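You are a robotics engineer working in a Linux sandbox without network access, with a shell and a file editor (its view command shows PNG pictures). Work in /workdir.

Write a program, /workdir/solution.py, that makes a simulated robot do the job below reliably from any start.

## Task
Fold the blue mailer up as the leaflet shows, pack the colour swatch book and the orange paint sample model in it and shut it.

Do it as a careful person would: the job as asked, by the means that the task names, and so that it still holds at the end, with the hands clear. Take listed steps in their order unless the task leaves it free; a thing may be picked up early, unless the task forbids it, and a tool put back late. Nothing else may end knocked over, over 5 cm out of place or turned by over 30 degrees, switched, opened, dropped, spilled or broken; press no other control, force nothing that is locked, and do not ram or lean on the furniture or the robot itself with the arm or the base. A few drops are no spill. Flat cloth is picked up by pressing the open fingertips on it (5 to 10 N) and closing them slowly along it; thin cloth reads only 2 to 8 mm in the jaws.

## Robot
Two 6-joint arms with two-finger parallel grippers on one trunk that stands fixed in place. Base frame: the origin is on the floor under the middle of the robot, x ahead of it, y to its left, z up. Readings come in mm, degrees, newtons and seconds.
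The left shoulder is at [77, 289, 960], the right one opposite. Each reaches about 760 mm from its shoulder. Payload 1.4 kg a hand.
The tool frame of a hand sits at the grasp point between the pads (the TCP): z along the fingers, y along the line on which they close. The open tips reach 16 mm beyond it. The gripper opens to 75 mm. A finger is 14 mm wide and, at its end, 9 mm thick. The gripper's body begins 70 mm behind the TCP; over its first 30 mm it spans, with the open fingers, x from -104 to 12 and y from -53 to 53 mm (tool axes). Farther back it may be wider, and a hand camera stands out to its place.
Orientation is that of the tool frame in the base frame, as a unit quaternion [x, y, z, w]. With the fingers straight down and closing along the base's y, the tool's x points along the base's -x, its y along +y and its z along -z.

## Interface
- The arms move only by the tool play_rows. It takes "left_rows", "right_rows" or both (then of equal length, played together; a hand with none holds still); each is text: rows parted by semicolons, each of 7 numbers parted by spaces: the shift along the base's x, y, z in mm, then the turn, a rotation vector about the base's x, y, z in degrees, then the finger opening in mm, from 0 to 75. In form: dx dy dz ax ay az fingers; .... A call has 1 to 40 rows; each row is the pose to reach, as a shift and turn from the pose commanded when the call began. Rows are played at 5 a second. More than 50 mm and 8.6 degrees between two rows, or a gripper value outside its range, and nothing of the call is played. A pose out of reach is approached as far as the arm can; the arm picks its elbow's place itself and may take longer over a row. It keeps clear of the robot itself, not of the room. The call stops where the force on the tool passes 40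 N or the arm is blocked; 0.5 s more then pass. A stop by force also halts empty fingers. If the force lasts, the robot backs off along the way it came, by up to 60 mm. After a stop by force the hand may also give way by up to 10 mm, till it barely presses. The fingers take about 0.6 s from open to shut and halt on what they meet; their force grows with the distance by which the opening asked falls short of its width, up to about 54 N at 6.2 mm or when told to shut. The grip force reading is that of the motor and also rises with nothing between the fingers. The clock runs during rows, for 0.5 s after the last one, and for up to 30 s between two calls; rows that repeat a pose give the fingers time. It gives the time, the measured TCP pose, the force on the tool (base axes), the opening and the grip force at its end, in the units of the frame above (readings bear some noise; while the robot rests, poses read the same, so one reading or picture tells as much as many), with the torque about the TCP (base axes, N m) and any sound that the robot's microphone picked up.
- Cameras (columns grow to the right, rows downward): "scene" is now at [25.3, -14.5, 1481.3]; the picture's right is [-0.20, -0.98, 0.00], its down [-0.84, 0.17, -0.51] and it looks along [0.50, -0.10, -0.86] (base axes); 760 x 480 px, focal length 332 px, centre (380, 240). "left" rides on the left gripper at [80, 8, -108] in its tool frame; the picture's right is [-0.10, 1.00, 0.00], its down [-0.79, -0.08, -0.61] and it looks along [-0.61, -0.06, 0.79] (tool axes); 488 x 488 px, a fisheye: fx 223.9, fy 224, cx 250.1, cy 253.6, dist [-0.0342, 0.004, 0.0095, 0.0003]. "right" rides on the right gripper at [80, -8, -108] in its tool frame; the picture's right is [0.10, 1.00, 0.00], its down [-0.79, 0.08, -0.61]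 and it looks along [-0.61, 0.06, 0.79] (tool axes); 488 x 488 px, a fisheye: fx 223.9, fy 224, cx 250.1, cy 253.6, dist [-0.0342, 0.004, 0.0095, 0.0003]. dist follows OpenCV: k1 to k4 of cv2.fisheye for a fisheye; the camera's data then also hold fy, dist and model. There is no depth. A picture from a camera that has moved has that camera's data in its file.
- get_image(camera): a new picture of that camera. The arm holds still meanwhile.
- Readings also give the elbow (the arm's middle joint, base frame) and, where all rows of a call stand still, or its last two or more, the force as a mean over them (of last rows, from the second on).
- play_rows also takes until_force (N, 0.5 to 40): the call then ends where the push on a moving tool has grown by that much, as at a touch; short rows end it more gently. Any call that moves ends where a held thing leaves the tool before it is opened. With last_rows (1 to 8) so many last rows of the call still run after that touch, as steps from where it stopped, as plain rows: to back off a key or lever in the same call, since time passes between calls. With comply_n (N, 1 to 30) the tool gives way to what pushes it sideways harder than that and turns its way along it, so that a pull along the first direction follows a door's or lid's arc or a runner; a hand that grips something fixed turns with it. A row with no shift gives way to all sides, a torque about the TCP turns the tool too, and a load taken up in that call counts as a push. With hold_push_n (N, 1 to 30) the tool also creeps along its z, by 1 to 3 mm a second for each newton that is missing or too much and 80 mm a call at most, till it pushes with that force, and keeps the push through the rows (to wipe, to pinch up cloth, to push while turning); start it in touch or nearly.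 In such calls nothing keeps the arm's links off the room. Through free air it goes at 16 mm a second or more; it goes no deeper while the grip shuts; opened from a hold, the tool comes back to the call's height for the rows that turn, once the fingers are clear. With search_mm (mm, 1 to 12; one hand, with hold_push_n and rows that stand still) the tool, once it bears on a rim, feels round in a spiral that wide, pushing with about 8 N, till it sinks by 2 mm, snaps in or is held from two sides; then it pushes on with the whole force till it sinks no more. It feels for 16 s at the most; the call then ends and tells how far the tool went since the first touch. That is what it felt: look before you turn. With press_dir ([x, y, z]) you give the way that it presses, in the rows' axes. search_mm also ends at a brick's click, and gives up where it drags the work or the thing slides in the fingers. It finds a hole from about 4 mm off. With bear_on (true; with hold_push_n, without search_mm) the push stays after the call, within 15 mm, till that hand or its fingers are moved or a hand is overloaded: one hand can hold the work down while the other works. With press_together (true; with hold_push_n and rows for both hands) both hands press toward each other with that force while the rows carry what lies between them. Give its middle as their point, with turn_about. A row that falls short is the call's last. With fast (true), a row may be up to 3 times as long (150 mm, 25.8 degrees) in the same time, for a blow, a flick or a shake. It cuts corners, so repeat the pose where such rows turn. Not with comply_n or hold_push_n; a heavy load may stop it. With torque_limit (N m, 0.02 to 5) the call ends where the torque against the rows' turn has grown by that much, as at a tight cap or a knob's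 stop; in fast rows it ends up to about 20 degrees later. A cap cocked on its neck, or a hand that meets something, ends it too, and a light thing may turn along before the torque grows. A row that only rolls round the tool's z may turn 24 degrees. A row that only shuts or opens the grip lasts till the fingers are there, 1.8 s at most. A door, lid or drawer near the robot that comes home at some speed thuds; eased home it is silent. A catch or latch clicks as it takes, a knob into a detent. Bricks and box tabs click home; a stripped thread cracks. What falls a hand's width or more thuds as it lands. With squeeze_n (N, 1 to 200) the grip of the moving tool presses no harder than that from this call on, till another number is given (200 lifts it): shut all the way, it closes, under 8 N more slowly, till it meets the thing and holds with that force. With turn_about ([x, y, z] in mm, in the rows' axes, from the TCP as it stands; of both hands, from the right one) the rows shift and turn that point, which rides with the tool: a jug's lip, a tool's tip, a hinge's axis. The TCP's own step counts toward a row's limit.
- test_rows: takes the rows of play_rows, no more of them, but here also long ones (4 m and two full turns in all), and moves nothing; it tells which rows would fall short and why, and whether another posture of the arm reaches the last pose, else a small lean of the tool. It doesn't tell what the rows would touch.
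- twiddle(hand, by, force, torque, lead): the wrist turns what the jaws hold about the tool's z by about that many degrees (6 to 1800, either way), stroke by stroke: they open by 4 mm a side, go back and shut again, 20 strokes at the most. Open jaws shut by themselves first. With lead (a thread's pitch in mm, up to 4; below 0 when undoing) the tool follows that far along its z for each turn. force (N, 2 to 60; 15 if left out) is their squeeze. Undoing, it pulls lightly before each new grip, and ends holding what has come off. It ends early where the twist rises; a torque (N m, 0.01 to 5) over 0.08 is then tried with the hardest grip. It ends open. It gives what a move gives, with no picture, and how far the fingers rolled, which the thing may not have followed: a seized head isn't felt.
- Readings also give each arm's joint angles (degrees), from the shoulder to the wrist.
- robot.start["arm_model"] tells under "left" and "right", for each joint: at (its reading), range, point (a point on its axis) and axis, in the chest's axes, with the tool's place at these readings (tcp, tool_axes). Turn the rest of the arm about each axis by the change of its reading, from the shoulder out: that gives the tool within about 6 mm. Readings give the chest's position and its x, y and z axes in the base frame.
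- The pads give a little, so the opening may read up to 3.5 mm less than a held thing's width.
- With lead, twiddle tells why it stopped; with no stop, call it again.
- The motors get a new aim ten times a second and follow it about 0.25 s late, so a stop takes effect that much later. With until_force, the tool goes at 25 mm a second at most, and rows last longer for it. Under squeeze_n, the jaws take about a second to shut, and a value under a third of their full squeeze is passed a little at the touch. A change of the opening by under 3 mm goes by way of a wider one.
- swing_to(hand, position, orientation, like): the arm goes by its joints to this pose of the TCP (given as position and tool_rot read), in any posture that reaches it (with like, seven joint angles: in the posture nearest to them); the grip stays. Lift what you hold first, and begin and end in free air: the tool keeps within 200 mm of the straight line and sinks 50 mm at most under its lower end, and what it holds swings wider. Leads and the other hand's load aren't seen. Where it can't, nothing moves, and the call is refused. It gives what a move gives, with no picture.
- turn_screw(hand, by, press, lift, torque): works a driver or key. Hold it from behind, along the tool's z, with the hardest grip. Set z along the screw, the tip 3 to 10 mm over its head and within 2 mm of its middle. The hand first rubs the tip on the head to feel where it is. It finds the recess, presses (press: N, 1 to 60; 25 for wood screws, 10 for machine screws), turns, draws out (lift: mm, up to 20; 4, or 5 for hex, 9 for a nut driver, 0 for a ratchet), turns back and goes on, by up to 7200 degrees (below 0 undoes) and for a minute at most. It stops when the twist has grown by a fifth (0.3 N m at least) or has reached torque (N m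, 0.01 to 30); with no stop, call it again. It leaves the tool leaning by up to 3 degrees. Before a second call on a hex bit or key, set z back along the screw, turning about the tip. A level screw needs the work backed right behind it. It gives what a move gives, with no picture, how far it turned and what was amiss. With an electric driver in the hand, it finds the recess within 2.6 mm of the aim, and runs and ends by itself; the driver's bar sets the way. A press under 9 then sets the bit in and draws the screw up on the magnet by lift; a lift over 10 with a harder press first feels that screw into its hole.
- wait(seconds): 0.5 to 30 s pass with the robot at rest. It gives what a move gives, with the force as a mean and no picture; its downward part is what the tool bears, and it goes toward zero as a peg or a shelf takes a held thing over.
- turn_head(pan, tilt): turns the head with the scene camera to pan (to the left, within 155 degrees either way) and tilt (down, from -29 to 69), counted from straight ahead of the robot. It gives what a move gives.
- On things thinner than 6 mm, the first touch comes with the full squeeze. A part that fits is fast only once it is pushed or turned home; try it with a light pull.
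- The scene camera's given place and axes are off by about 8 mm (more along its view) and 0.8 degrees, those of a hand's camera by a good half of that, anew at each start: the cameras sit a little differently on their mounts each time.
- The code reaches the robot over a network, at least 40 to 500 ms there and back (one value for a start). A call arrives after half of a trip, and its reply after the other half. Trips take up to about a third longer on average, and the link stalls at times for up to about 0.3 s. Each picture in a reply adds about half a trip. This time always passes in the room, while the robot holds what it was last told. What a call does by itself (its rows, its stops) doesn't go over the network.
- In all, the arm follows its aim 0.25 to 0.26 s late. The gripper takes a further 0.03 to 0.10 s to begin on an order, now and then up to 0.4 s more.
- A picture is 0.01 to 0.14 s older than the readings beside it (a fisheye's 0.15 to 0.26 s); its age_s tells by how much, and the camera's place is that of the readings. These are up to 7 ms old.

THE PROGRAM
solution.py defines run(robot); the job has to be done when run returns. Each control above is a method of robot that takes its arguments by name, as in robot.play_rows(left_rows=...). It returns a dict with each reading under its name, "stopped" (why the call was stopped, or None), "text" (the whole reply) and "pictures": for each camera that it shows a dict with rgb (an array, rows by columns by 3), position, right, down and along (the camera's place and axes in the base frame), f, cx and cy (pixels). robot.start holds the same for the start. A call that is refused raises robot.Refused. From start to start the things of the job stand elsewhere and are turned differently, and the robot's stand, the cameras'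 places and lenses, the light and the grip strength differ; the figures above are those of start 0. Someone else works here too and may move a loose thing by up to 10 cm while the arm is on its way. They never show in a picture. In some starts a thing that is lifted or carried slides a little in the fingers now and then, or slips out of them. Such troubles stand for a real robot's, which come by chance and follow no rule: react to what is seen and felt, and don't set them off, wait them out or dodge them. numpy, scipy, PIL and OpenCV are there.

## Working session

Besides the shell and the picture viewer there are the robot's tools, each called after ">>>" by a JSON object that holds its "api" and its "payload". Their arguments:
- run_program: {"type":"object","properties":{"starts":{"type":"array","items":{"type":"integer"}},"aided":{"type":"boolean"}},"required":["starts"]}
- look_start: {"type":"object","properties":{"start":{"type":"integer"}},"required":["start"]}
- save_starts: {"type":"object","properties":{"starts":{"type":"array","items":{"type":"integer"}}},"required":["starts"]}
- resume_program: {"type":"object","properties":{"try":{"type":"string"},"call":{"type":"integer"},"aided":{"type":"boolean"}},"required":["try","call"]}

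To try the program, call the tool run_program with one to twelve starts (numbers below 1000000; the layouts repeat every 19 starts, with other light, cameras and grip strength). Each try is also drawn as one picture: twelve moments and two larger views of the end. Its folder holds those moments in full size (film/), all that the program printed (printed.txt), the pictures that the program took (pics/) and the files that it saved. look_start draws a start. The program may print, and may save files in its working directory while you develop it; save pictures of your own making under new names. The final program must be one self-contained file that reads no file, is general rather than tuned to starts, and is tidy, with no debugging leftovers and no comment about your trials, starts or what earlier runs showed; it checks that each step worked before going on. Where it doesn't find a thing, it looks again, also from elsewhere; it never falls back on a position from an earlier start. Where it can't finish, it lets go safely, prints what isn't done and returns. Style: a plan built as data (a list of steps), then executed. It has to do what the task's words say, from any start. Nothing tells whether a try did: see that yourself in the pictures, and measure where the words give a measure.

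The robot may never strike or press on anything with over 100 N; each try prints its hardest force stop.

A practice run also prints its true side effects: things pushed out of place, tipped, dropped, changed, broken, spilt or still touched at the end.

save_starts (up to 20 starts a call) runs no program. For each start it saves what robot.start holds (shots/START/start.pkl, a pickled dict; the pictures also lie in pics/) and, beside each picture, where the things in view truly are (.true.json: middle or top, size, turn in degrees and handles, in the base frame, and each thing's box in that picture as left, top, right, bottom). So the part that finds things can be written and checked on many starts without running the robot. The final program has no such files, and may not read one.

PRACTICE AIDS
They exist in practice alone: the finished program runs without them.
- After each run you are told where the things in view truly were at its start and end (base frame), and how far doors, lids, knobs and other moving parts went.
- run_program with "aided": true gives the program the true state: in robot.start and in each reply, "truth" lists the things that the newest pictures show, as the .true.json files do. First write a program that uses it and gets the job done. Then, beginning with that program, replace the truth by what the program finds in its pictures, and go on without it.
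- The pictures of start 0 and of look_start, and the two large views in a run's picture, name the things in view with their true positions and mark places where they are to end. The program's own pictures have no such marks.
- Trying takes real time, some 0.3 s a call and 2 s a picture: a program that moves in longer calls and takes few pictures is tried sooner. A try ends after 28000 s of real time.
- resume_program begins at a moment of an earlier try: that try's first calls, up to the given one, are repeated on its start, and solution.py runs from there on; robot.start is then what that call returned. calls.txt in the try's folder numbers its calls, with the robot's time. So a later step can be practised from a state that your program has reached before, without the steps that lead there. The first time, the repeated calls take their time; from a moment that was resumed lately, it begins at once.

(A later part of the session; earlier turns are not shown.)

```bash
cd /workdir && sed -n 1691,2000p solution.py
```

```text
            with suppress(Trouble):
                self.go(hand, *ways, *ways[-1:] * 6, steady=True)
            lean = np.arcsin(self.where(hand).axes[:, 2] @ hinge.out) / RAD
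            with suppress(Trouble):
                self.go(hand, pose(lean, 75, 8), pose(.6 * lean, 75, 4), pose(.3 * lean, 75), turn=5, squeeze_n=200)
            self.go(hand, pose(0, 75).but(45 * Z))
            self.expect(hinge.name, 20, 8)
        else:
            self.go(hand, squeezing(0, width).but(press=0), squeezing(0, width).but(20 * Z, press=0))
            self.go(hand, start.but(45 * Z), squeeze_n=200)
        self.belief.doubt(Belief.PLACE, vec(6, 6, 3))

    def scoop(self, hand, hinge):
        """Pinches a panel whose edge is a little off the table."""
        self.travel(hand, hinge.way(hinge.width + 14, 30, SCOOP, 40, pad=-1))
        self.look(hand)
        rest = min(self.crease(hinge.name), SCOOP)
        over = np.clip((hinge.width * sin(rest) - 6 - hinge.corner) / sin(SCOOP) + hinge.corner, 6, 24)

        def lower_finger(angle, gap=None):
            gap = over * np.tan((SCOOP - angle) * RAD) + CARD if gap is None else gap
            return hinge.way(hinge.width * cos(angle) - over * cos(SCOOP), hinge.width * sin(angle) - over * sin(SCOOP) - 1,
                             SCOOP, gap, pad=-1)

        start = lower_finger(rest, 40)
        self.go(hand, start.but(26 * hinge.out + 12 * Z))
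        self.ease(hand, start.but(24 * hinge.out + 4 * Z), start.but(14 * hinge.out + Z), start)
        self.go(hand, lower_finger(rest, lower_finger(rest).gap + 8), *map(lower_finger, np.linspace(rest, SCOOP, 5)),
                *[lower_finger(SCOOP, 0)] * 3, steady=True, shift=15)
        self.grasped(hand, hinge, SCOOP, hinge.width - over)

    def pinch(self, hand, hinge, radius, least=-90):
        """Pinches a panel that stands up."""
        depth, gap = hinge.depth(radius), 30 if hinge.name == 'front' else 48
        entry = hinge.at(self.belief.angles).grip(max(self.crease(hinge.name), least), radius, gap + 14).but(back=depth + 26)
        self.travel(hand, entry.but(-40 * Y * (hinge.name != 'front')))  # seen edge-on, a panel does not show its angle
        self.look(hand)
        hinge, angle = hinge.at(self.belief.angles), max(self.crease(hinge.name), least)
        self.go(hand, *[hinge.grip(angle, radius, gap + 14).but(back=depth + extra) for extra in (24, 10)],
                hinge.grip(angle, radius, gap), *[hinge.grip(angle, radius, opening) for opening in (20, 0, 0, 0)])
        self.grasped(hand, hinge, angle, radius)

    def take(self, hand, hinge):
        """Pinches a panel next to the table, flat or raised."""
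        for attempt in range(4):
            if self.crease(hinge.name) > 42:
                return self.pinch(hand, hinge, hinge.width - 36, SCOOP)
            if self.crease(hinge.name) > (23, 23, 17, 11)[attempt]:
                return self.scoop(hand, hinge)
            flat = self.crease(hinge.name) < 4
            self.lift_edge(hand, hinge, flat, (-3.5, -2, -4.5, -1)[attempt] if flat else -4.5)
            self.look(hand)
        raise Trouble(f'the {hinge.name} panel stays flat')

    def grasped(self, hand, hinge, angle, radius):
        if self.opening(hand) < EMPTY:
            raise Trouble(f'the {hand} hand missed the {hinge.name} panel')
        self.holder, self.hinge, self.radius, self.angle, self.rise = hand, hinge, radius, angle, 0
        self.held_way = hinge.grip(angle, radius)
        for name in carried_by(hinge.name)[-2:]:
            self.rests[name] = max(self.rests[name], self.crease(name))
        self.anchor()
        self.held_error *= (*hinge.line[:2], 0)  # the pinch draws the card into line with the fingers

    def bend(self, angle, press=0, rise=0, under=None):
        """Turns the held panel about its crease, and the panel that bears it to the angle under."""
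        def hinge(bearing):
            return self.hinge.at({**self.hinge.angles, parent: bearing})

        parent = PANELS[self.hinge.name].parent
        start = vec(self.hinge.angles.get(parent, 0), self.angle, self.rise)
        end = vec(start[0] if under is None else under, angle, rise)
        way = hinge(end[0]).grip(angle, self.radius)
        arc = [hinge(b).grip(a, self.radius, 0, min(press, 4)).but(up * Z) for b, a, up in steps(start, end, 6, 6, 20)]
        self.go(self.holder, *arc, *[way.but(rise * Z, press=press)] * 2)
        self.hinge, self.angle, self.rise, self.held_way = hinge(end[0]), angle, rise, way
        for name, value in ((self.hinge.name, angle), (parent, under)):
            if value is not None:
                self.expect(name, value, 4)
                self.rests[name] = max(self.rests[name], .6 * value)

    def swing_lid(self, back, lid=0, press=0, rise=0):
        self.bend(lid, press, rise, back)

    def poses_along(self, places, start):
        """The mailer's frames along a route, smoothed and begun at this place."""
        places = vec(*places[:1] * 2, *places, *places[-1:] * 2)
        places[:, 2] = np.unwrap(places[:, 2], period=360)
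        places = (places[:-2] + places[1:-1] + places[2:]) / 3 - places[0] + start
        return [place_frame(place, self.belief.mean[Belief.HEIGHT]) for place in places]

    def carry(self, places):
        poses = self.poses_along(places, self.held_place())
        self.play(self.holder, [self.aim(self.holder, self.held_way.but(4 * Z), pose) for pose in poses] +
                  [self.aim(self.holder, self.held_way, poses[-1])] * 2)
        self.track()
        self.belief.doubt(Belief.PLACE, vec(4, 4, 2))

    def let_go(self, angle=None):
        name = self.hinge.name
        angle = angle or max(self.released(name), SCOOP * (name == 'front'))
        self.bend(angle, under=self.released('back') if name == 'lid' else None)
        self.track()
        hand, hinge, radius = self.holder, self.hinge, self.radius
        self.go(hand, *[hinge.grip(angle, radius, gap) for gap in (8, 22, 30, 30)])
        self.holder = None
        self.go(hand, hinge.grip(angle, radius, 30).but(back=hinge.depth(radius) + 24))
        self.expect(name, angle, 8 if angle > 5 else 3)
        self.belief.doubt(Belief.PLACE, vec(3, 3, 1.5))

    # ------------------------------------------------------------ the folds

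    def fold_front(self):
        needs = [front_need(hand, self.site) for hand in HANDS]
        if not self.holder:
            if self.crease('front') < 4:
                self.slide(needs)
            need = max(needs, key=lambda need: self.room([need]))
            self.take(need.hand, need.best(self.belief.place))
        hand = self.holder
        self.bend(80)
        self.settle(wall_need(hand, 70, 110, FRONT_FOLD + 3), any_grip=True)
        self.bend(FRONT_FOLD, 5)
        self.wait(8)
        self.bend(80)
        for side in HANDS:  # the ears have met the table
            self.expect(f'{side} front ear', -10, 4)

    def fold_back(self, hand=LEFT):
        """Raises the back wall with one hand, while the other one keeps the base down."""
        def pose(angle):
            return under_flap(toward, angle).on(side)

        side, needs = OTHER[hand], back_needs(hand)
        self.settle(*needs)
        hinge, toward = (need.best(self.belief.place) for need in needs[1:3])
        outward = -SIGN[side] * X
        self.travel(side, pose(0).but(65 * outward + 35 * Z))
        self.look(side)
        self.bend(45, rise=100)
        self.go(side, pose(0).but(50 * outward + 12 * Z), pose(0).but(8 * Z))
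        self.ease(side, pose(0))
        self.let_go(WALL_LOW)
        self.travel(hand, presser(hinge).but(65 * Z))
        self.go(hand, presser(hinge).but(20 * Z))
        self.go(hand, presser(hinge, 4), presser(hinge, HOLD), presser(hinge, HOLD), shift=12)
        with suppress(Trouble):
            for angle in steps(10, BACK_RAISE, 12):
                self.ease(side, pose(angle))
        self.wait(5)
        self.go(side, *map(pose, steps(angle - 8, 35, 10)), pose(35).but(70 * outward))
        self.go(hand, presser(hinge, 3), presser(hinge).but(65 * Z))
        self.expect('back', 50, 8)
        self.belief.doubt(Belief.PLACE, vec(5, 5, 3))
        self.look(side)

    def set_back(self, hand=RIGHT):
        """Bends the back wall far over, so that it stays up."""
        self.settle(lid_need(hand, (60, 0), (80, 0)))
        self.swing_lid(80)
        self.settle(lid_need(hand, (80, 0), (115, 0), (BACK_FOLD, -5)))
        self.swing_lid(BACK_FOLD, -5, 4)
        self.wait(9)
        self.swing_lid(80)

    def hold_side(self, side):
        self.settle(*side_needs(side, self.crease(OTHER[side] + ' outer') > 80))

    def lean_out(self, angle, press=0, rise=0):
        """Leans the front wall out, unless the other side already holds it upright."""
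        if self.hinge.name == 'lid':
            self.swing_lid(88, 0, .6 * press, rise)
        else:
            self.bend(angle, press, rise)

    def fold_ear(self, side, end):
        def pose(angle, out=0, up=0):
            return behind_ear(end, self.crease(end), angle).but(vec(-out, 0, up)).on(side)

        if end == 'back':
            self.settle(*back_ear_needs(side))
            self.swing_lid(87, LID_BACK * (self.crease(OTHER[side] + ' outer') < 80), 6)
        else:
            self.hold_side(side)
            self.lean_out(88, LID_HOLD)
        self.travel(side, pose(-15, 45, 20))
        self.look(side)
        start = min(self.crease(f'{side} {end} ear') - 15, max(self.crease(f'{side} {end} ear') - 25, -15))
        self.go(side, pose(start, 25), pose(start))
        self.ease(side, *map(pose, steps(start + 5, EAR_FOLD, 16)))
        self.wait(7)
        self.ease(side, pose(EAR_FOLD - 25), pose(EAR_FOLD - 55), keep=.5)
        self.go(side, *map(pose, steps(EAR_FOLD - 55, 45, 15)), pose(45, 25, 10), pose(45, 50, 30))
        self.expect(f'{side} {end} ear', 80, 10)
        if end == 'back':
            self.swing_lid(86 if self.crease(OTHER[side] + ' outer') > 80 else 74, 5)
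        self.look(side)

    def raise_side(self, side):
        def beside(x, z):
            return at_side(x, z, 48, forward=0).on(side)

        self.hold_side(side)
        self.travel(side, beside(-240, 35))
        self.look(side)
        self.lean_out(70, rise=70)
        self.go(side, beside(-235, 18), beside(-188, 18))
        self.lean_out(76, press=LID_HOLD)
        self.ease(side, *[under_side(a).on(side) for a in steps(15, 65, 11)])
        self.lean_out(90, HOLD)
        self.ease(side, *[under_side(a).on(side) for a in steps(65, 92, 13)])
        self.wait(3)
        self.go(side, *[under_side(a).on(side) for a in steps(90, 28, 12)], under_side(28).but(-30 * X).on(side))
        for name, angle, spread in (('outer', 48, 8), ('top', 3, 4), ('inner', 2, 3)):
            self.expect(f'{side} {name}', angle, spread)
        self.look(side)

    def roll_side(self, side):
        def stroke(z, gap=0, press=0):
            return at_side(-85, z, 0, gap).but(press=press).on(side)

        if self.released('front') < 82:  # a wall that leans out lifts its ear into the way of this fold
            self.hold_side(side)
            self.lean_out(UPRIGHT)
        self.settle(*roll_needs(side))
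        self.swing_lid(89, -2, 5)
        start = min(self.crease(side + ' outer') - 20, 40)
        self.travel(side, under_side(start).but(-30 * X).on(side))
        self.look(side)
        self.go(side, under_side(start).on(side))
        self.ease(side, *[under_side(a).on(side) for a in steps(start + 5, 90, 13)])
        self.ease(side, *[rolling(a).on(side) for a in steps(0, 90, 16)])
        self.swing_lid(UPRIGHT, -3, 5)
        for name, angle, spread in (('outer', 88, 8), ('top', 85, 8), ('inner', 12, 6)):
            self.expect(f'{side} {name}', angle, spread)
        self.look(side)
        if self.crease(side + ' outer') < 68:
            raise Trouble(f'the {side} wall has slipped off the finger')
        self.ease(side, *[rolling(a).on(side) for a in steps(90, 160, 13)])
        self.heard = ''
        self.go(side, rolling(169).but(press=5).on(side), rolling(178).but(press=8).on(side), *[stroke(21, 0, 10)] * 3,
                steady=True, shift=8)
        for squeeze in (8, 12, 18):
            if 'click' not in self.heard:
                self.go(side, stroke(19, 15), stroke(19, 15), stroke(32, 15), stroke(32, 15))
                self.go(side, *[stroke(32)] * 4, stroke(28, 0, 10), *[stroke(24, 0, 20)] * 2, squeeze_n=squeeze, shift=10)
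                self.go(side, *[stroke(24, 0, 20)] * 3, squeeze_n=200)
        self.go(side, stroke(19), stroke(19, 30), stroke(19, 30), stroke(19, 30), stroke(90, 30))
        for name, angle in (('outer', 90), ('top', 87), ('inner', 93)):
            self.expect(f'{side} {name}', angle, 3 if 'click' in self.heard else 16)
        self.look(side)

    def at_item(self, option, place, up, gap=0, aside=5):
        """Fingers across the book or the model, set toward the middle of the tray so as to clear its rim."""
        across = spin(Z * place[2]) @ Y
        inward = across * np.copysign(1, across[:2] @ (self.site.tray - place[:2]))
        return item_grip(option, vec(*place[:2], TRAY_FLOOR + up) + aside * inward, place[2], gap)

    def sight(self, hand, option, name, place):
        """Finds the book or the model again from close above. Gives its place and the last picture."""
        best = .3
        for aside in (5, 55, -45, 5):  # a glint on the thing moves with the camera
            over = self.at_item(option, place, 75, PICK_GAP, aside)
            if best > .55 or reach_room(hand, np.zeros((1, 3)), [over.but(-TABLE * Z)])[0] < -4:
                continue
            self.travel(hand, over, np.eye(4))
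            self.belief.loosen(hand)
            view = self.view(hand)
            near, far = (match_item(view, self.belief.camera(view)[0], name, place, *span) for span in ((20, 0), (130, 90)))
            found, score = near if near[1] > far[1] - .15 else (far[0], min(far[1], .54))
            move = vec(*(found - place)[:2], wrap(2 * (found - place)[2]) / 2)
            if score > best:
                place, best = place + move, score
        if best == .3:
            raise Trouble(f'the {hand} camera does not find the {name}')
        return place, view

    def drag(self, hand, option, name, place, shift):
        """Draws the book or the model along by shut fingers on its top."""
        top = self.at_item(option, place, ITEMS[name][2], aside=0)
        self.travel(hand, top.but(55 * Z), np.eye(4))
        self.ease(hand, *[self.local(top.but(up * Z)) for up in (20, 8, 3)])
        self.go(hand, *[self.local(top.but(share * shift, press=6)) for share in (0, 0, 1, 1, 1)],
                self.local(top.but(shift + 55 * Z)), steady=True, shift=9)

    def free_book(self, hand, option, book):
        """Draws the book and the model apart if a finger has no room between them. Gives the place of the book."""
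        for last in (False, False, True):
            book, view = self.sight(hand, option, 'book', book)
            model, score = match_item(view, self.belief.camera(view)[0], 'model', book, 100)
            beside = out_of(place_frame(model), vec(*book[:2], 0))[:2]
            gap = (abs(beside) - ITEMS['model'][:2] / 2).max() - ITEMS['book'][1] / 2
            if last or score < .45 or gap > 27:
                return book
            away = spin(Z * model[2]) @ Y * np.copysign(40 - gap, beside[1])
            if np.linalg.norm(model[:2] - self.site.tray) < np.linalg.norm(book[:2] - self.site.tray):
                self.drag(hand, option, 'model', vec(*model[:2], book[2]), -away)
            else:
                self.drag(hand, option, 'book', book, away)

    def pick(self, hand, option, name, place):
        """Takes the book or the model from where it lies. Gives how high over its foot the fingertips hold it."""
        def pose(up, gap=0):
            return self.local(self.at_item(option, place, up, gap))

        place = self.free_book(hand, option, place) if name == 'book' else self.sight(hand, option, name, place)[0]
        length, width, height = ITEMS[name]
        self.travel(hand, pose(75, PICK_GAP))
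        self.go(hand, *[pose(up, PICK_GAP) for up in (70, 37)])
        self.ease(hand, *[pose(up, PICK_GAP) for up in (29, 22, 8)])
```

```bash
cd /workdir && sed -n 2001,2270p solution.py
```

```text
        self.go(hand, *[pose(0, PICK_GAP).but(press=2)] * 2, steady=True, shift=8)
        for high, press in ((1, abs(option[2]) / 3), (8, 0), (11, 0)):
            if high > 1:
                self.go(hand, *[pose(up, width + 14) for up in (1, 1, high)], steady=True, squeeze_n=200)
                self.ease(hand, *[pose(high, width + 14)] * 2)
            self.go(hand, *[pose(high).but(press=press)] * 6, steady=True, squeeze_n=30)
            if self.opening(hand) < WIDEST[name]:
                break
        if not width - 10 < self.opening(hand) < WIDEST[name] + 1:
            raise Trouble(f'the {name} is not in the {hand} hand')
        thing = lattice([(-length / 2, length / 2), (-width / 2, width / 2), (-1 - high, height)], 15)
        self.loads[hand] = thing @ spin(Z * place[2]).T @ self.true_frame(hand)[:3, :3]
        self.picked_at = self.at_item(option, place, high + 1)
        self.go(hand, *[pose(up) for up in (45, 95)], shift=20)
        return high

    def put_back(self, hand):
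        """Sets a carried thing down where it was taken from."""
        self.check_grips()
        self.regain(hand)
        self.play(hand, [self.aims[hand]._replace(tip=self.aims[hand].tip + 50 * Z)])
        self.travel(hand, self.picked_at.but(90 * Z), np.eye(4))
        self.go(hand, self.local(self.picked_at.but(30 * Z)))
        self.ease(hand, *[self.local(self.picked_at.but(up * Z)) for up in (20, 0)])
        del self.loads[hand]
        self.go(hand, *[self.local(self.picked_at.but(up * Z, gap=PICK_GAP - 8)) for up in (0, 0, 0, 70)],
                steady=True, squeeze_n=200)

    def pack(self, name):
        """Lays the book in the middle of the mailer, or the model on the book."""
        def pose(shift, gap=0):
            return item_grip(setting, rest + shift, 0, gap)

        for hand in set(HANDS) - {self.holder}:
            self.park(hand)
        place, gap = self.find_item(name, self.site.tray), ITEMS[name][1] + 9
        rest = vec(0, -4, CARD / 2 + 1 + (ITEMS['book'][2] if name == 'model' else 0))
        need = max((pack_need(hand, vec(*place[:2], TRAY_FLOOR + 8), place[2], rest) for hand in HANDS), key=self.prospect)
        self.settle(None, need)
        hand, (taking, setting) = need.hand, need.best(self.belief.place)
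        self.park(OTHER[hand])
        self.look('scene')
        rest = rest + (self.pick(hand, taking, name, place) - 1) * Z
        self.travel(hand, pose(vec(0, -35, 88)))
        self.look(hand)
        self.go(hand, pose(vec(0, -8, 81)))
        self.ease(hand, pose(vec(0, -3, 73)), pose(30 * Z), pose(2 * Z))
        del self.loads[hand]
        self.go(hand, *[pose(up * Z, gap) for up in (2, 2, 2, 73)], pose(vec(0, -35, 98), gap), steady=True, squeeze_n=200)
        self.park(hand)

    def holds(self, name):
        """Whether the book or the model is seen to lie in the mailer."""
        self.look('scene')
        return any(share_in_mailer(view, self.belief.camera(view)[0], self.belief.pose, name) > .3
                   for view in self.views(self.belief.place))

    def fold_wing(self, side):
        def pose(angle, out=0):
            return behind_wing(self.belief.angles, angle).but(-out * X).on(side)

        self.settle(*wing_needs(side, self.belief.angles))
        self.swing_lid(88, 0, 6)
        self.travel(side, pose(-20, 45))
        self.look(side)
        start = max(self.crease(f'{side} wing') - 30, -20)
        self.go(side, pose(start, 25), pose(start))
        self.ease(side, *map(pose, steps(start + 5, WING_FOLD, 16)))
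        self.wait(7)
        self.ease(side, pose(WING_FOLD - 25), pose(WING_FOLD - 55), keep=.5)
        self.go(side, *map(pose, steps(WING_FOLD - 55, 55, 15)), pose(55, 60))
        self.expect(f'{side} wing', 92, 10)
        self.look(side)

    def fold_flap(self):
        """Breaks the flap's crease; the hand that has the best reach for it also tucks it in."""
        def needs(hand):
            return flap_need(hand), tuck_need(hand), backstop_need(OTHER[hand], self.site)

        hand = max(HANDS, key=lambda hand: min(map(self.prospect, needs(hand))))
        self.settle(*needs(hand))
        self.park(OTHER[hand])
        self.bend(FLAP_RAISE, 5)
        self.wait(4)
        self.let_go()
        self.look(hand)

    def pinch_ridge(self, hand, option):
        """Folds the flap toward the lid, between the fingertips."""
        def pose(flap, spare):
            return astride(option, self.crease('back'), self.crease('lid'), flap, spare).on(hand)

        self.travel(hand, pose(self.crease('flap') - 10, 25).but(35 * Z))
        self.look(hand)
        self.go(hand, pose(self.crease('flap') - 12, 25).but(12 * Z))
        for angle in steps(self.crease('flap') - 12, FLAP_FOLD, 14):
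            self.ease(hand, pose(angle, np.interp(angle, [70, 112], [20, 0])))
        self.rests['flap'] = .62 * FLAP_FOLD
        self.expect('flap', FLAP_FOLD - 5, 5.5)
        self.look_along_ridge(hand)

    def look_along_ridge(self, hand):
        """Finds how far the pinched lid has come: where it lags, the mailer has slid on before the hand."""
        def guess(angle):
            slid = LID_DEPTH * (sin(lid) - sin(angle)) * self.belief.pose[:2, 1]
            return self.belief.guess(free, (*self.belief.place[:2] - slid, angle))

        self.belief.loosen(hand)
        self.belief.doubt(Belief.CREASE['lid'], 4)
        view, lid, free = self.view(hand), self.crease('lid'), [0, 1, Belief.CREASE['lid']]
        belief = max((self.belief.fitted(view, guess(angle), free) for angle in np.arange(lid + 8, -9, -8)),
                     key=lambda trial: trial.merit)
        if belief.share < SEEN - .1:
            raise Trouble('the lid is not between the fingers')
        self.belief = belief

    def lower_lid(self, hand, option, goal):
        self.rests['lid'] = max(self.rests['lid'], .5 * goal)
        for angle in steps(self.crease('lid'), goal, 9):
            self.ease(hand, astride(option, 90, angle, np.interp(angle, *FLAP_BY_LID)).on(hand))
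        self.expect('lid', goal - 8, 5)
        self.expect('flap', np.interp(goal, *FLAP_BY_LID) + 7, 5)
        self.belief.doubt(Belief.PLACE, vec(3, 5, 2))

    def break_lid(self, hand, option):
        """Breaks the lid's crease, while the other hand keeps the mailer from sliding."""
        def stand(*shift, press=0):
            return backstop(lean, press).but(vec(*shift)).on(other)

        other = OTHER[hand]
        lean = backstop_need(other, self.site).best(self.belief.place)
        self.park(hand)
        self.travel(other, stand(0, -50, 40))
        self.look(other)
        self.go(other, stand(0, -20, 22))
        self.ease(other, stand(0, -12, 10), stand(0, -5, 5), stand(0, 1, 4))
        self.go(other, *[stand(0, 1, 0, press=8)] * 2, steady=True)
        self.belief.doubt(Belief.PLACE, vec(3, 3, 1))
        self.pinch_ridge(hand, option)
        self.lower_lid(hand, option, LID_BROKEN - 12)
        with suppress(Trouble):  # the hands may be too near each other for the rest
            self.lower_lid(hand, option, LID_BROKEN)
        self.wait(2)
        self.go(other, stand(-25, -25, 0, press=3), stand(-40, -40, 6), stand(*BACKSTOP_OFF))
        self.park(other)
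        self.look_along_ridge(hand)

    def tuck(self, hand, option):
        """Lowers the lid by its pinched ridge, so that the flap passes inside the front wall."""
        if self.crease('lid') < 25:
            self.break_lid(hand, option)
        else:
            self.park(OTHER[hand])
            self.pinch_ridge(hand, option)
        for goal in (LID_BROKEN + 3, LID_TUCKED):
            self.lower_lid(hand, option, goal)
            self.look_along_ridge(hand)
            if self.crease('lid') < goal - 21:
                raise Trouble('the lid does not come down')
        self.lower_lid(hand, option, LID_TUCKED + 3)
        gap = self.aims[hand].gap
        self.go(hand, *[shutting(option, LID_SEATED, 3, gap).on(hand)] * 2, steady=True, shift=8, turn=4)
        self.ease(hand, shutting(option, LID_SEATED + 2, 0, gap).on(hand), shutting(option, LID_SEATED + 3).on(hand))

    def shut(self):
        """Tucks the flap in, unless it is in, and presses the lid down."""
        def pose(angle, press=0):
            return shutting(option, angle, press).on(hand)

        def needs(hand):
            return [tuck_need(hand), backstop_need(OTHER[hand], self.site)][:2 if self.crease('lid') < 25 else 1]

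        hand = max(HANDS, key=lambda hand: self.room(needs(hand)))
        if self.room(needs(hand)) < -3 and self.crease('lid') < 25:
            self.settle(None, *needs(hand))
        option = tuck_need(hand).best(self.belief.place)
        if self.crease('lid') < LID_TUCKED:
            self.tuck(hand, option)
        else:
            self.travel(hand, pose(self.crease('lid') - 10).but(25 * Z))
            self.look(hand)
            self.go(hand, pose(self.crease('lid') - 10), pose(LID_SEATED), shift=10)
        self.ease(hand, pose(90))
        self.go(hand, *[pose(91, 10)] * 2)
        self.wait(20)
        self.go(hand, pose(91), pose(80), pose(55), pose(55).but(40 * Z), shift=14)
        self.expect('lid', 80, 15)
        self.expect('flap', 90, 5.5)
        self.look(hand)
        self.park(hand)
        self.wait(10)


# ---------------------------------------------------------------- the plan


class Step(NamedTuple):
    name: str
    action: object
    arguments: tuple = ()
    creases: dict = {}  # the least angles at which the step has to leave them
    spare: float = 0    # it is done over once if they stand less than this beyond those
    packs: str = ''
    locks: dict = {}    # the angles and spreads of the creases that stay put after it

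    def worked(self, job, first):
        return job.holds(self.packs) if self.packs else job.shows(self.creases, self.spare * first)


def side_steps(side):
    return [Step(f'{side} back ear', Job.fold_ear, (side, 'back'), {f'{side} back ear': 58}, 14),
            Step(f'{side} front ear', Job.fold_ear, (side, 'front'), {f'{side} front ear': 58}, 14),
            Step(f'{side} outer wall', Job.raise_side, (side,), {f'{side} outer': 27}),
            Step(f'{side} inner wall', Job.roll_side, (side,), {f'{side} outer': 78, f'{side} inner': 75}, locks={
                'front': (85.5, 1.5), 'back': (88, 2), f'{side} front ear': (89.5, .5), f'{side} back ear': (89.5, .5),
                f'{side} outer': (89.5, .5), f'{side} top': (84, 3), f'{side} inner': (95, 3)})]


PLAN = [Step('survey', Job.survey),
        Step('front wall', Job.fold_front, (), {'front': 55}, 8),
        Step('back wall', Job.fold_back, (), {'back': 38}),
        Step('back wall upright', Job.set_back, (), {'back': 62}, 8),
        *side_steps(LEFT),
        *side_steps(RIGHT),
        Step('swatch book', Job.pack, ('book',), packs='book'),
        Step('paint sample', Job.pack, ('model',), packs='model'),
        *[Step(f'{side} wing', Job.fold_wing, (side,), {f'{side} wing': 74}, 8, locks={f'{side} wing': (91, 3)})
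          for side in (RIGHT, LEFT)],
        Step('flap', Job.fold_flap, (), {'flap': 34}),
        Step('lid', Job.shut, (), {'lid': 81})]
ATTEMPTS = 5


def carry_out(job, step):
    """Does a step until it is seen to have worked; after trouble it lets go and finds the mailer anew."""
    troubled, job.shunned, job.vigour = False, [], 1
    for attempt in range(ATTEMPTS):
        try:
            if troubled and job.site:
                job.recover(step.creases)
                if (step.creases or step.packs) and step.worked(job, True):
                    return True
            if attempt > 1:
                job.shunned.append(job.belief.place)
            troubled = False
            step.action(job, *step.arguments)
            if step.worked(job, attempt == 0):
                return True
        except (Trouble, np.linalg.LinAlgError) as trouble:
            print(f'{step.name}: {trouble}')
            troubled = True
    return False


def run(robot):
    job = Job(robot)
    for number, step in enumerate(PLAN):
        if not carry_out(job, step):
            print('Not done:', ', '.join(left.name for left in PLAN[number:]))
            break
        job.belief.locked.update(step.locks)
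    else:
        print('The mailer is folded, packed and shut.')
    job.back_off()
```

```bash
cd /workdir && sed -n 841,864p solution.py; mkdir -p old/055 && cp geo.py eye.py act.py ways.py job.py plan.py solution.py old/055/; python3 -c "print([(n,n%19) for n in (262,263,264,265,266,267,268,277,291,294,40007,731204)])"
```

```text
            self.belief.nominal[hand] = self.belief.mount[hand] = np.linalg.inv(frame(aim.axes, aim.tip)) @ view.given

    def call(self, control, **arguments):
        try:
            reply = getattr(self.robot, control)(**arguments)
        except self.robot.Refused as refusal:
            raise Trouble(f'{control} was refused: {refusal}') from refusal
        self.heard += str(reply.get('heard', ''))
        if 'left_position' in reply:
            self.reading = reply
        return reply

    def check_grips(self):
        for hand in HANDS:
            if (hand == self.holder or hand in self.loads) and self.opening(hand) < EMPTY:
                raise Trouble(f'the {hand} hand has lost what it held')

    def wait(self, seconds):
        self.call('wait', seconds=seconds)

    def read(self, hand):
        axes = Rotation.from_quat(self.reading[hand + '_tool_rot']).as_matrix()
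        return Aim(self.reading[hand + '_position'] + TIP * axes[:, 2], axes, min(max(self.opening(hand), 0), 75))

[(262, 15), (263, 16), (264, 17), (265, 18), (266, 0), (267, 1), (268, 2), (277, 11), (291, 6), (294, 9), (40007, 12), (731204, 8)]
```

>>> {"api": "run_program", "payload": {"starts": [262,263,264,265,266,267,268,277,291,294,40007,731204]}}

```text
start 262: the program ran to its end; ended at 971 s after 531 calls; force stops 0; side effects: none; picture: runs/056_start262/film.png
truly, at the start (base frame, mm): blue mailer middle [366.0, 271.0, 741.0], turned -47.0 degrees; colour swatch book middle [269.0, -11.0, 752.0], turned 104.0 degrees; blue mailer inside top [369.0, 274.0, 743.0], turned -47.0 degrees; orange paint sample model middle [342.0, 11.0, 753.0], turned 109.0 degrees; blue mailer left front ear middle [234.0, 295.0, 741.0], turned to -0.0 degrees (shut 90.0, open 0.0); blue mailer left outer wall middle [285.0, 358.0, 741.0], turned to -0.0 degrees (shut 90.0, open 0.0); blue mailer left wall top middle [262.0, 383.0, 741.0], turned to -0.0 degrees (shut 90.0, open 0.0); blue mailer left inner wall middle [240.0, 407.0, 741.0], turned to -0.0 degrees (shut 90.0, open 0.0); blue mailer front wall middle [306.0, 215.0, 741.0], turned to 0.0 degrees (shut 90.0, open 0.0); blue mailer left back ear middle [352.0, 404.0, 741.0], turned to 0.0 degrees (shut 90.0, open 0.0); blue mailer back wall middle [426.0, 327.0, 741.0], turned to -0.0 degrees (shut 90.0, open 0.0); blue mailer right front ear middle [380.0, 137.0, 741.0], turned to -0.0 degrees (shut 90.0, open 0.0); blue mailer left lid wing middle [418.0, 454.0, 741.0], turned to 0.0 degrees (shut 90.0, open 0.0); blue mailer right outer wall middle [447.0, 183.0, 741.0],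 turned to -0.0 degrees (shut 90.0, open 0.0); blue mailer lid middle [485.0, 381.0, 741.0], turned to -0.0 degrees (shut 90.0, open 0.0); blue mailer right back ear middle [498.0, 246.0, 741.0], turned to 0.0 degrees (shut 90.0, open 0.0)
truly, at the end (base frame, mm): blue mailer left wall top middle [329.0, 294.0, 803.0], turned to 84.4 degrees (shut 90.0, open 0.0); blue mailer left outer wall middle [325.0, 295.0, 772.0], turned to 89.6 degrees (shut 90.0, open 0.0); blue mailer left lid wing middle [337.0, 292.0, 778.0], turned to 91.7 degrees (shut 90.0, open 0.0); blue mailer left inner wall middle [332.0, 293.0, 774.0], turned to 94.9 degrees (shut 90.0, open 0.0); blue mailer left front ear middle [318.0, 266.0, 772.0], turned to 89.4 degrees (shut 90.0, open 0.0); blue mailer lid middle [408.0, 265.0, 800.0], turned to 91.4 degrees (shut 90.0, open 0.0); blue mailer back wall middle [426.0, 312.0, 772.0], turned to 91.3 degrees (shut 90.0, open 0.0); blue mailer tuck flap middle [391.0, 219.0, 771.0], turned to 88.1 degrees (shut 90.0, open 0.0); blue mailer front wall middle [390.0, 215.0, 772.0], turned to 87.0 degrees (shut 90.0, open 0.0); blue mailer right wall top middle [488.0, 235.0, 803.0], turned to 89.6 degrees (shut 90.0, open 0.0); blue mailer right inner wall middle [485.0, 236.0, 773.0], turned to 89.8 degrees (shut 90.0, open 0.0); blue mailer right outer wall middle [491.0, 233.0, 772.0], turned to 89.5 degrees (shut 90.0, open 0.0); white sample tray middle [322.0, 8.0, 745.0], turned 107.0 degrees
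truly, parts that move: blue mailer left front ear turns from 90 (shut) to 0 (open) degrees: -0 at the start, -27.8 to 144.6 on the way, 89.4 at the end; blue mailer left outer wall turns from 90 (shut) to 0 (open) degrees: -0 at the start, -0 to 90.4 on the way, 89.6 at the end; blue mailer left wall top turns from 90 (shut) to 0 (open) degrees: -0 at the start, -0 to 98.5 on the way, 84.4 at the end; blue mailer left inner wall turns from 90 (shut) to 0 (open) degrees: -0 at the start, -0 to 102.4 on the way, 94.9 at the end; blue mailer front wall turns from 90 (shut) to 0 (open) degrees: 0 at the start, 0 to 148.2 on the way, 87 at the end; blue mailer left back ear turns from 90 (shut) to 0 (open) degrees: 0 at the start, -1.2 to 150.1 on the way, 89.5 at the end; blue mailer back wall turns from 90 (shut) to 0 (open) degrees: -0 at the start, -0.1 to 139.1 on the way, 91.3 at the end; blue mailer right front ear turns from 90 (shut) to 0 (open) degrees: -0 at the start, -27.8 to 139.3 on the way, 89.4 at the end
The mailer is folded, packed and shut.

start 263: the program ran to its end; ended at 1001 s after 529 calls; force stops 0; side effects: none; picture: runs/056_start263/film.png
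truly, at the start (base frame, mm): blue mailer middle [379.0, 108.0, 741.0], turned -80.0 degrees; colour swatch book middle [533.0, -203.0, 752.0], turned 93.0 degrees; blue mailer inside top [383.0, 108.0, 743.0], turned -80.0 degrees; orange paint sample model middle [609.0, -196.0, 753.0], turned 98.0 degrees; blue mailer front wall middle [299.0, 93.0, 741.0], turned to 0.0 degrees (shut 90.0, open 0.0); blue mailer right front ear middle [319.0, -12.0, 741.0], turned to -0.0 degrees (shut 90.0, open 0.0); blue mailer left front ear middle [281.0, 199.0, 741.0], turned to -0.0 degrees (shut 90.0, open 0.0); blue mailer right outer wall middle [400.0, -10.0, 741.0], turned to -0.0 degrees (shut 90.0, open 0.0); blue mailer left outer wall middle [358.0, 225.0, 741.0], turned to -0.0 degrees (shut 90.0, open 0.0); blue mailer right wall top middle [406.0, -43.0, 741.0], turned to -0.0 degrees (shut 90.0, open 0.0); blue mailer left wall top middle [353.0, 258.0, 741.0], turned to -0.0 degrees (shut 90.0, open 0.0); blue mailer back wall middle [460.0, 122.0, 741.0], turned to -0.0 degrees (shut 90.0, open 0.0); blue mailer right inner wall middle [412.0, -75.0, 741.0], turned to -0.0 degrees (shut 90.0, open 0.0); blue mailer right back ear middle [477.0, 16.0, 741.0], turned to 0.0 degrees (shut 90.0, open 0.0); blue mailer left inner wall middle [347.0, 290.0, 741.0], turned to -0.0 degrees (shut 90.0, open 0.0); blue mailer left back ear middle [440.0, 227.0, 741.0], turned to 0.0 degrees (shut 90.0, open 0.0)
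truly, at the end (base frame, mm): blue mailer inside top [469.0, 61.0, 743.0], turned -61.0 degrees; blue mailer left wall top middle [425.0, 134.0, 802.0], turned to 94.2 degrees (shut 90.0, open 0.0); blue mailer left outer wall middle [423.0, 137.0, 772.0], turned to 89.6 degrees (shut 90.0, open 0.0); blue mailer left front ear middle [397.0, 119.0, 772.0], turned to 89.4 degrees (shut 90.0, open 0.0); blue mailer left inner wall middle [426.0, 130.0, 772.0], turned to 85.1 degrees (shut 90.0, open 0.0); blue mailer left lid wing middle [429.0, 128.0, 778.0], turned to 89.0 degrees (shut 90.0, open 0.0); blue mailer lid middle [466.0, 59.0, 800.0], turned to 91.4 degrees (shut 90.0, open 0.0); white sample tray middle [582.0, -197.0, 745.0], turned 96.0 degrees; blue mailer tuck flap middle [423.0, 35.0, 771.0], turned to 88.1 degrees (shut 90.0, open 0.0); blue mailer front wall middle [418.0, 33.0, 772.0], turned to 85.3 degrees (shut 90.0, open 0.0); blue mailer back wall middle [510.0, 83.0, 772.0], turned to 91.3 degrees (shut 90.0, open 0.0)
truly, parts that move: blue mailer front wall turns from 90 (shut) to 0 (open) degrees: 0 at the start, 0 to 146.4 on the way, 85.3 at the end; blue mailer right front ear turns from 90 (shut) to 0 (open) degrees: -0 at the start, -22.8 to 144.6 on the way, 89.4 at the end; blue mailer left front ear turns from 90 (shut) to 0 (open) degrees: -0 at the start, -22.8 to 145.3 on the way, 89.4 at the end; blue mailer right outer wall turns from 90 (shut) to 0 (open) degrees: -0 at the start, -0 to 90.4 on the way, 89.5 at the end; blue mailer left outer wall turns from 90 (shut) to 0 (open) degrees: -0 at the start, -0 to 90.5 on the way, 89.6 at the end; blue mailer right wall top turns from 90 (shut) to 0 (open) degrees: -0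 at the start, -0.1 to 98.2 on the way, 88.3 at the end; blue mailer left wall top turns from 90 (shut) to 0 (open) degrees: -0 at the start, -0.1 to 98.3 on the way, 94.2 at the end; blue mailer back wall turns from 90 (shut) to 0 (open) degrees: -0 at the start, -0.1 to 140.4 on the way, 91.3 at the end
The mailer is folded, packed and shut.

start 264: the program ran to its end; ended at 1011 s after 484 calls; force stops 0; side effects: none; picture: runs/056_start264/film.png
truly, at the start (base frame, mm): blue mailer middle [429.0, 126.0, 741.0], turned 138.0 degrees; colour swatch book middle [385.0, -326.0, 752.0], turned 168.0 degrees; blue mailer inside top [426.0, 123.0, 743.0], turned 138.0 degrees; orange paint sample model middle [398.0, -251.0, 753.0], turned 173.0 degrees; blue mailer back wall middle [374.0, 65.0, 741.0], turned to -0.0 degrees (shut 90.0, open 0.0); white sample tray middle [391.0, -290.0, 745.0], turned 170.0 degrees; blue mailer right back ear middle [295.0, 137.0, 741.0], turned to 0.0 degrees (shut 90.0, open 0.0); blue mailer lid middle [321.0, 5.0, 741.0], turned to -0.0 degrees (shut 90.0, open 0.0); blue mailer right lid wing middle [247.0, 71.0, 741.0], turned to 0.0 degrees (shut 90.0, open 0.0); blue mailer right outer wall middle [340.0, 205.0, 741.0], turned to -0.0 degrees (shut 90.0, open 0.0); blue mailer tuck flap middle [270.0, -53.0, 741.0], turned to -0.0 degrees (shut 90.0, open 0.0); blue mailer right wall top middle [314.0, 228.0, 741.0], turned to -0.0 degrees (shut 90.0, open 0.0); blue mailer left back ear middle [456.0, -5.0, 741.0], turned to 0.0 degrees (shut 90.0, open 0.0); blue mailer left lid wing middle [395.0, -61.0, 741.0], turned to 0.0 degrees (shut 90.0, open 0.0); blue mailer right inner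 wall middle [290.0, 250.0, 741.0], turned to -0.0 degrees (shut 90.0, open 0.0); blue mailer front wall middle [483.0, 188.0, 741.0], turned to 0.0 degrees (shut 90.0, open 0.0)
truly, at the end (base frame, mm): blue mailer middle [432.0, 80.0, 741.0], turned -140.0 degrees; orange paint sample model middle [431.0, 81.0, 768.0], turned -140.0 degrees; white sample tray middle [392.0, -284.0, 745.0], turned 170.0 degrees; blue mailer front wall middle [399.0, 121.0, 772.0], turned to 87.2 degrees (shut 90.0, open 0.0); blue mailer tuck flap middle [401.0, 117.0, 771.0], turned to 88.1 degrees (shut 90.0, open 0.0); blue mailer left wall top middle [498.0, 134.0, 802.0], turned to 92.9 degrees (shut 90.0, open 0.0); blue mailer lid middle [433.0, 80.0, 800.0], turned to 91.4 degrees (shut 90.0, open 0.0); blue mailer left lid wing middle [493.0, 128.0, 778.0], turned to 89.0 degrees (shut 90.0, open 0.0); blue mailer left inner wall middle [495.0, 132.0, 772.0], turned to 86.4 degrees (shut 90.0, open 0.0); blue mailer left outer wall middle [501.0, 136.0, 772.0], turned to 89.6 degrees (shut 90.0, open 0.0); blue mailer right wall top middle [367.0, 25.0, 803.0], turned to 87.6 degrees (shut 90.0, open 0.0); blue mailer right lid wing middle [374.0, 29.0, 778.0], turned to 89.0 degrees (shut 90.0, open 0.0); blue mailer right inner wall middle [370.0, 28.0, 773.0], turned to 91.7 degrees (shut 90.0, open 0.0); blue mailer right outer wall middle [364.0, 23.0, 772.0], turned to 89.5 degrees (shut 90.0, open 0.0); blue mailer back wall middle [465.0, 41.0, 772.0], turned to 91.2 degrees (shut 90.0, open 0.0)
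truly, parts that move: blue mailer back wall turns from 90 (shut) to 0 (open) degrees: -0 at the start, -0.1 to 139.6 on the way, 91.2 at the end; blue mailer right back ear turns from 90 (shut) to 0 (open) degrees: 0 at the start, -7.1 to 150.2 on the way, 89.5 at the end; blue mailer lid turns from 90 (shut) to 0 (open) degrees: -0 at the start, -0.5 to 91.4 on the way, 91.4 at the end; blue mailer right lid wing turns from 90 (shut) to 0 (open) degrees: 0 at the start, -0.4 to 150.4 on the way, 89 at the end; blue mailer right outer wall turns from 90 (shut) to 0 (open) degrees: -0 at the start, -0.1 to 90.4 on the way, 89.5 at the end; blue mailer tuck flap turns from 90 (shut) to 0 (open) degrees: -0 at the start, -1.2 to 121 on the way, 88.1 at the end; blue mailer right wall top turns from 90 (shut) to 0 (open) degrees: -0 at the start, -0.1 to 98.8 on the way, 87.6 at the end; blue mailer left back ear turns from 90 (shut) to 0 (open) degrees: 0 at the start, -1.2 to 146.9 on the way, 89.4 at the end
The mailer is folded, packed and shut.

start 265: the program ran to its end; ended at 922 s after 524 calls; force stops 1, the hardest at 40 N; side effects: none; picture: runs/056_start265/film.png
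truly, at the start (base frame, mm): blue mailer middle [461.0, 132.0, 741.0], turned -63.0 degrees; colour swatch book middle [522.0, -256.0, 752.0], turned -155.0 degrees; blue mailer inside top [465.0, 134.0, 743.0], turned -63.0 degrees; orange paint sample model middle [487.0, -188.0, 753.0], turned -150.0 degrees; blue mailer front wall middle [388.0, 95.0, 741.0], turned to 0.0 degrees (shut 90.0, open 0.0); blue mailer left front ear middle [340.0, 191.0, 741.0], turned to -0.0 degrees (shut 90.0, open 0.0); blue mailer left outer wall middle [406.0, 238.0, 741.0], turned to -0.0 degrees (shut 90.0, open 0.0); blue mailer right front ear middle [439.0, 0.0, 741.0], turned to -0.0 degrees (shut 90.0, open 0.0); blue mailer left wall top middle [391.0, 268.0, 741.0], turned to -0.0 degrees (shut 90.0, open 0.0); blue mailer left inner wall middle [376.0, 297.0, 741.0], turned to -0.0 degrees (shut 90.0, open 0.0); blue mailer right outer wall middle [516.0, 26.0, 741.0], turned to -0.0 degrees (shut 90.0, open 0.0); blue mailer back wall middle [534.0, 170.0, 741.0], turned to -0.0 degrees (shut 90.0, open 0.0); blue mailer left back ear middle [483.0, 264.0, 741.0], turned to 0.0 degrees (shut 90.0, open 0.0); blue mailer right wall top middle [531.0, -4.0, 741.0], turned to -0.0 degrees (shut 90.0, open 0.0); blue mailer right back ear middle [582.0, 73.0, 741.0], turned to 0.0 degrees (shut 90.0, open 0.0); blue mailer right inner wall middle [546.0, -33.0, 741.0], turned to -0.0 degrees (shut 90.0, open 0.0)
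truly, at the end (base frame, mm): blue mailer middle [459.0, 54.0, 741.0], turned -51.0 degrees; blue mailer inside top [462.0, 57.0, 743.0], turned -51.0 degrees; blue mailer left wall top middle [406.0, 120.0, 803.0], turned to 82.7 degrees (shut 90.0, open 0.0); blue mailer left outer wall middle [403.0, 123.0, 772.0], turned to 89.6 degrees (shut 90.0, open 0.0); blue mailer left inner wall middle [408.0, 117.0, 774.0], turned to 96.6 degrees (shut 90.0, open 0.0); blue mailer left lid wing middle [412.0, 115.0, 778.0], turned to 90.2 degrees (shut 90.0, open 0.0); blue mailer left front ear middle [381.0, 100.0, 773.0], turned to 89.4 degrees (shut 90.0, open 0.0); white sample tray middle [506.0, -223.0, 745.0], turned -153.0 degrees; blue mailer lid middle [459.0, 54.0, 800.0], turned to 91.4 degrees (shut 90.0, open 0.0); blue mailer back wall middle [499.0, 86.0, 772.0], turned to 91.3 degrees (shut 90.0, open 0.0); blue mailer tuck flap middle [421.0, 23.0, 771.0], turned to 88.0 degrees (shut 90.0, open 0.0); blue mailer front wall middle [417.0, 20.0, 772.0], turned to 84.3 degrees (shut 90.0, open 0.0)
truly, parts that move: blue mailer front wall turns from 90 (shut) to 0 (open) degrees: 0 at the start, 0 to 145.8 on the way, 84.3 at the end; blue mailer left front ear turns from 90 (shut) to 0 (open) degrees: -0 at the start, -21.1 to 145.1 on the way, 89.4 at the end; blue mailer left outer wall turns from 90 (shut) to 0 (open) degrees: -0 at the start, -0 to 90.5 on the way, 89.6 at the end; blue mailer right front ear turns from 90 (shut) to 0 (open) degrees: -0 at the start, -21.1 to 147.2 on the way, 89.4 at the end; blue mailer left wall top turns from 90 (shut) to 0 (open) degrees: -0 at the start, -0 to 98.2 on the way, 82.7 at the end; blue mailer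 left inner wall turns from 90 (shut) to 0 (open) degrees: -0 at the start, -0 to 99.1 on the way, 96.6 at the end; blue mailer right outer wall turns from 90 (shut) to 0 (open) degrees: -0 at the start, -0 to 90.5 on the way, 89.5 at the end; blue mailer back wall turns from 90 (shut) to 0 (open) degrees: -0 at the start, -0.1 to 139.9 on the way, 91.3 at the end
The mailer is folded, packed and shut.

start 266: the program ran to its end; ended at 926 s after 488 calls; force stops 0; side effects: none; picture: runs/056_start266/film.png
truly, at the start (base frame, mm): blue mailer middle [473.0, 72.0, 741.0], turned -33.0 degrees; colour swatch book middle [445.0, -289.0, 752.0], turned 86.0 degrees; blue mailer inside top [475.0, 75.0, 743.0], turned -33.0 degrees; orange paint sample model middle [521.0, -292.0, 753.0], turned 91.0 degrees; blue mailer left lid wing middle [478.0, 262.0, 741.0], turned to 0.0 degrees (shut 90.0, open 0.0); blue mailer left inner wall middle [317.0, 173.0, 741.0], turned to -0.0 degrees (shut 90.0, open 0.0); blue mailer left back ear middle [427.0, 198.0, 741.0], turned to 0.0 degrees (shut 90.0, open 0.0); blue mailer left wall top middle [345.0, 155.0, 741.0], turned to -0.0 degrees (shut 90.0, open 0.0); blue mailer left outer wall middle [373.0, 137.0, 741.0], turned to -0.0 degrees (shut 90.0, open 0.0); white sample tray middle [481.0, -291.0, 745.0], turned 88.0 degrees; blue mailer lid middle [561.0, 208.0, 741.0], turned to -0.0 degrees (shut 90.0, open 0.0); blue mailer tuck flap middle [603.0, 273.0, 741.0], turned to -0.0 degrees (shut 90.0, open 0.0); blue mailer left front ear middle [339.0, 63.0, 741.0], turned to -0.0 degrees (shut 90.0, open 0.0); blue mailer back wall middle [518.0, 141.0, 741.0], turned to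 -0.0 degrees (shut 90.0, open 0.0)
truly, at the end (base frame, mm): blue mailer middle [443.0, 23.0, 741.0], turned -131.0 degrees; orange paint sample model middle [438.0, 24.0, 768.0], turned 48.0 degrees; white sample tray middle [476.0, -291.0, 745.0], turned 88.0 degrees; blue mailer front wall middle [402.0, 59.0, 772.0], turned to 83.8 degrees (shut 90.0, open 0.0); blue mailer tuck flap middle [407.0, 55.0, 771.0], turned to 87.8 degrees (shut 90.0, open 0.0); blue mailer left wall top middle [499.0, 87.0, 803.0], turned to 88.5 degrees (shut 90.0, open 0.0); blue mailer right wall top middle [387.0, -42.0, 803.0], turned to 81.4 degrees (shut 90.0, open 0.0); blue mailer left outer wall middle [502.0, 89.0, 772.0], turned to 89.5 degrees (shut 90.0, open 0.0); blue mailer left inner wall middle [497.0, 84.0, 773.0], turned to 90.8 degrees (shut 90.0, open 0.0); blue mailer left lid wing middle [495.0, 80.0, 778.0], turned to 89.0 degrees (shut 90.0, open 0.0); blue mailer right outer wall middle [385.0, -44.0, 772.0], turned to 89.6 degrees (shut 90.0, open 0.0); blue mailer right inner wall middle [390.0, -39.0, 774.0], turned to 97.8 degrees (shut 90.0, open 0.0); blue mailer right lid wing middle [394.0, -37.0, 778.0], turned to 89.0 degrees (shut 90.0, open 0.0); blue mailer lid middle [444.0, 22.0, 800.0], turned to 91.6 degrees (shut 90.0, open 0.0); blue mailer right front ear middle [363.0, -20.0, 773.0], turned to 89.4 degrees (shut 90.0, open 0.0)
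truly, parts that move: blue mailer left lid wing turns from 90 (shut) to 0 (open) degrees: 0 at the start, 0 to 149.2 on the way, 89 at the end; blue mailer left inner wall turns from 90 (shut) to 0 (open) degrees: -0 at the start, -0 to 109.6 on the way, 90.8 at the end; blue mailer left back ear turns from 90 (shut) to 0 (open) degrees: 0 at the start, -1.2 to 144.3 on the way, 89.4 at the end; blue mailer left wall top turns from 90 (shut) to 0 (open) degrees: -0 at the start, -0.1 to 98.5 on the way, 88.5 at the end; blue mailer left outer wall turns from 90 (shut) to 0 (open) degrees: -0 at the start, -0 to 90.5 on the way, 89.5 at the end; blue mailer lid turns from 90 (shut) to 0 (open) degrees: -0 at the start, -1.1 to 91.6 on the way, 91.6 at the end; blue mailer tuck flap turns from 90 (shut) to 0 (open) degrees: -0 at the start, -1.9 to 114.5 on the way, 87.8 at the end; blue mailer left front ear turns from 90 (shut) to 0 (open) degrees: -0 at the start, -22.3 to 146 on the way, 89.4 at the end
The mailer is folded, packed and shut.

start 267: the program ran to its end; ended at 927 s after 523 calls; force stops 0; side effects: none; picture: runs/056_start267/film.png
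truly, at the start (base frame, mm): blue mailer middle [414.0, 288.0, 741.0], turned 150.0 degrees; colour swatch book middle [315.0, -129.0, 752.0], turned 47.0 degrees; blue mailer inside top [412.0, 285.0, 743.0], turned 150.0 degrees; orange paint sample model middle [373.0, -179.0, 753.0], turned 52.0 degrees; blue mailer right back ear middle [281.0, 272.0, 741.0], turned to 0.0 degrees (shut 90.0, open 0.0); blue mailer right lid wing middle [247.0, 197.0, 741.0], turned to 0.0 degrees (shut 90.0, open 0.0); blue mailer right outer wall middle [311.0, 348.0, 741.0], turned to -0.0 degrees (shut 90.0, open 0.0); blue mailer back wall middle [373.0, 217.0, 741.0], turned to -0.0 degrees (shut 90.0, open 0.0); blue mailer right wall top middle [282.0, 364.0, 741.0], turned to -0.0 degrees (shut 90.0, open 0.0); blue mailer lid middle [333.0, 147.0, 741.0], turned to -0.0 degrees (shut 90.0, open 0.0); blue mailer right inner wall middle [253.0, 381.0, 741.0], turned to -0.0 degrees (shut 90.0, open 0.0); blue mailer right front ear middle [361.0, 412.0, 741.0], turned to -0.0 degrees (shut 90.0, open 0.0); blue mailer tuck flap middle [295.0, 81.0, 741.0], turned to -0.0 degrees (shut 90.0, open 0.0); blue mailer front wall middle [455.0, 359.0, 741.0], turned to 0.0 degrees (shut 90.0, open 0.0); blue mailer left back ear middle [467.0, 165.0, 741.0], turned to 0.0 degrees (shut 90.0, open 0.0); blue mailer left lid wing middle [420.0, 98.0, 741.0], turned to 0.0 degrees (shut 90.0, open 0.0)
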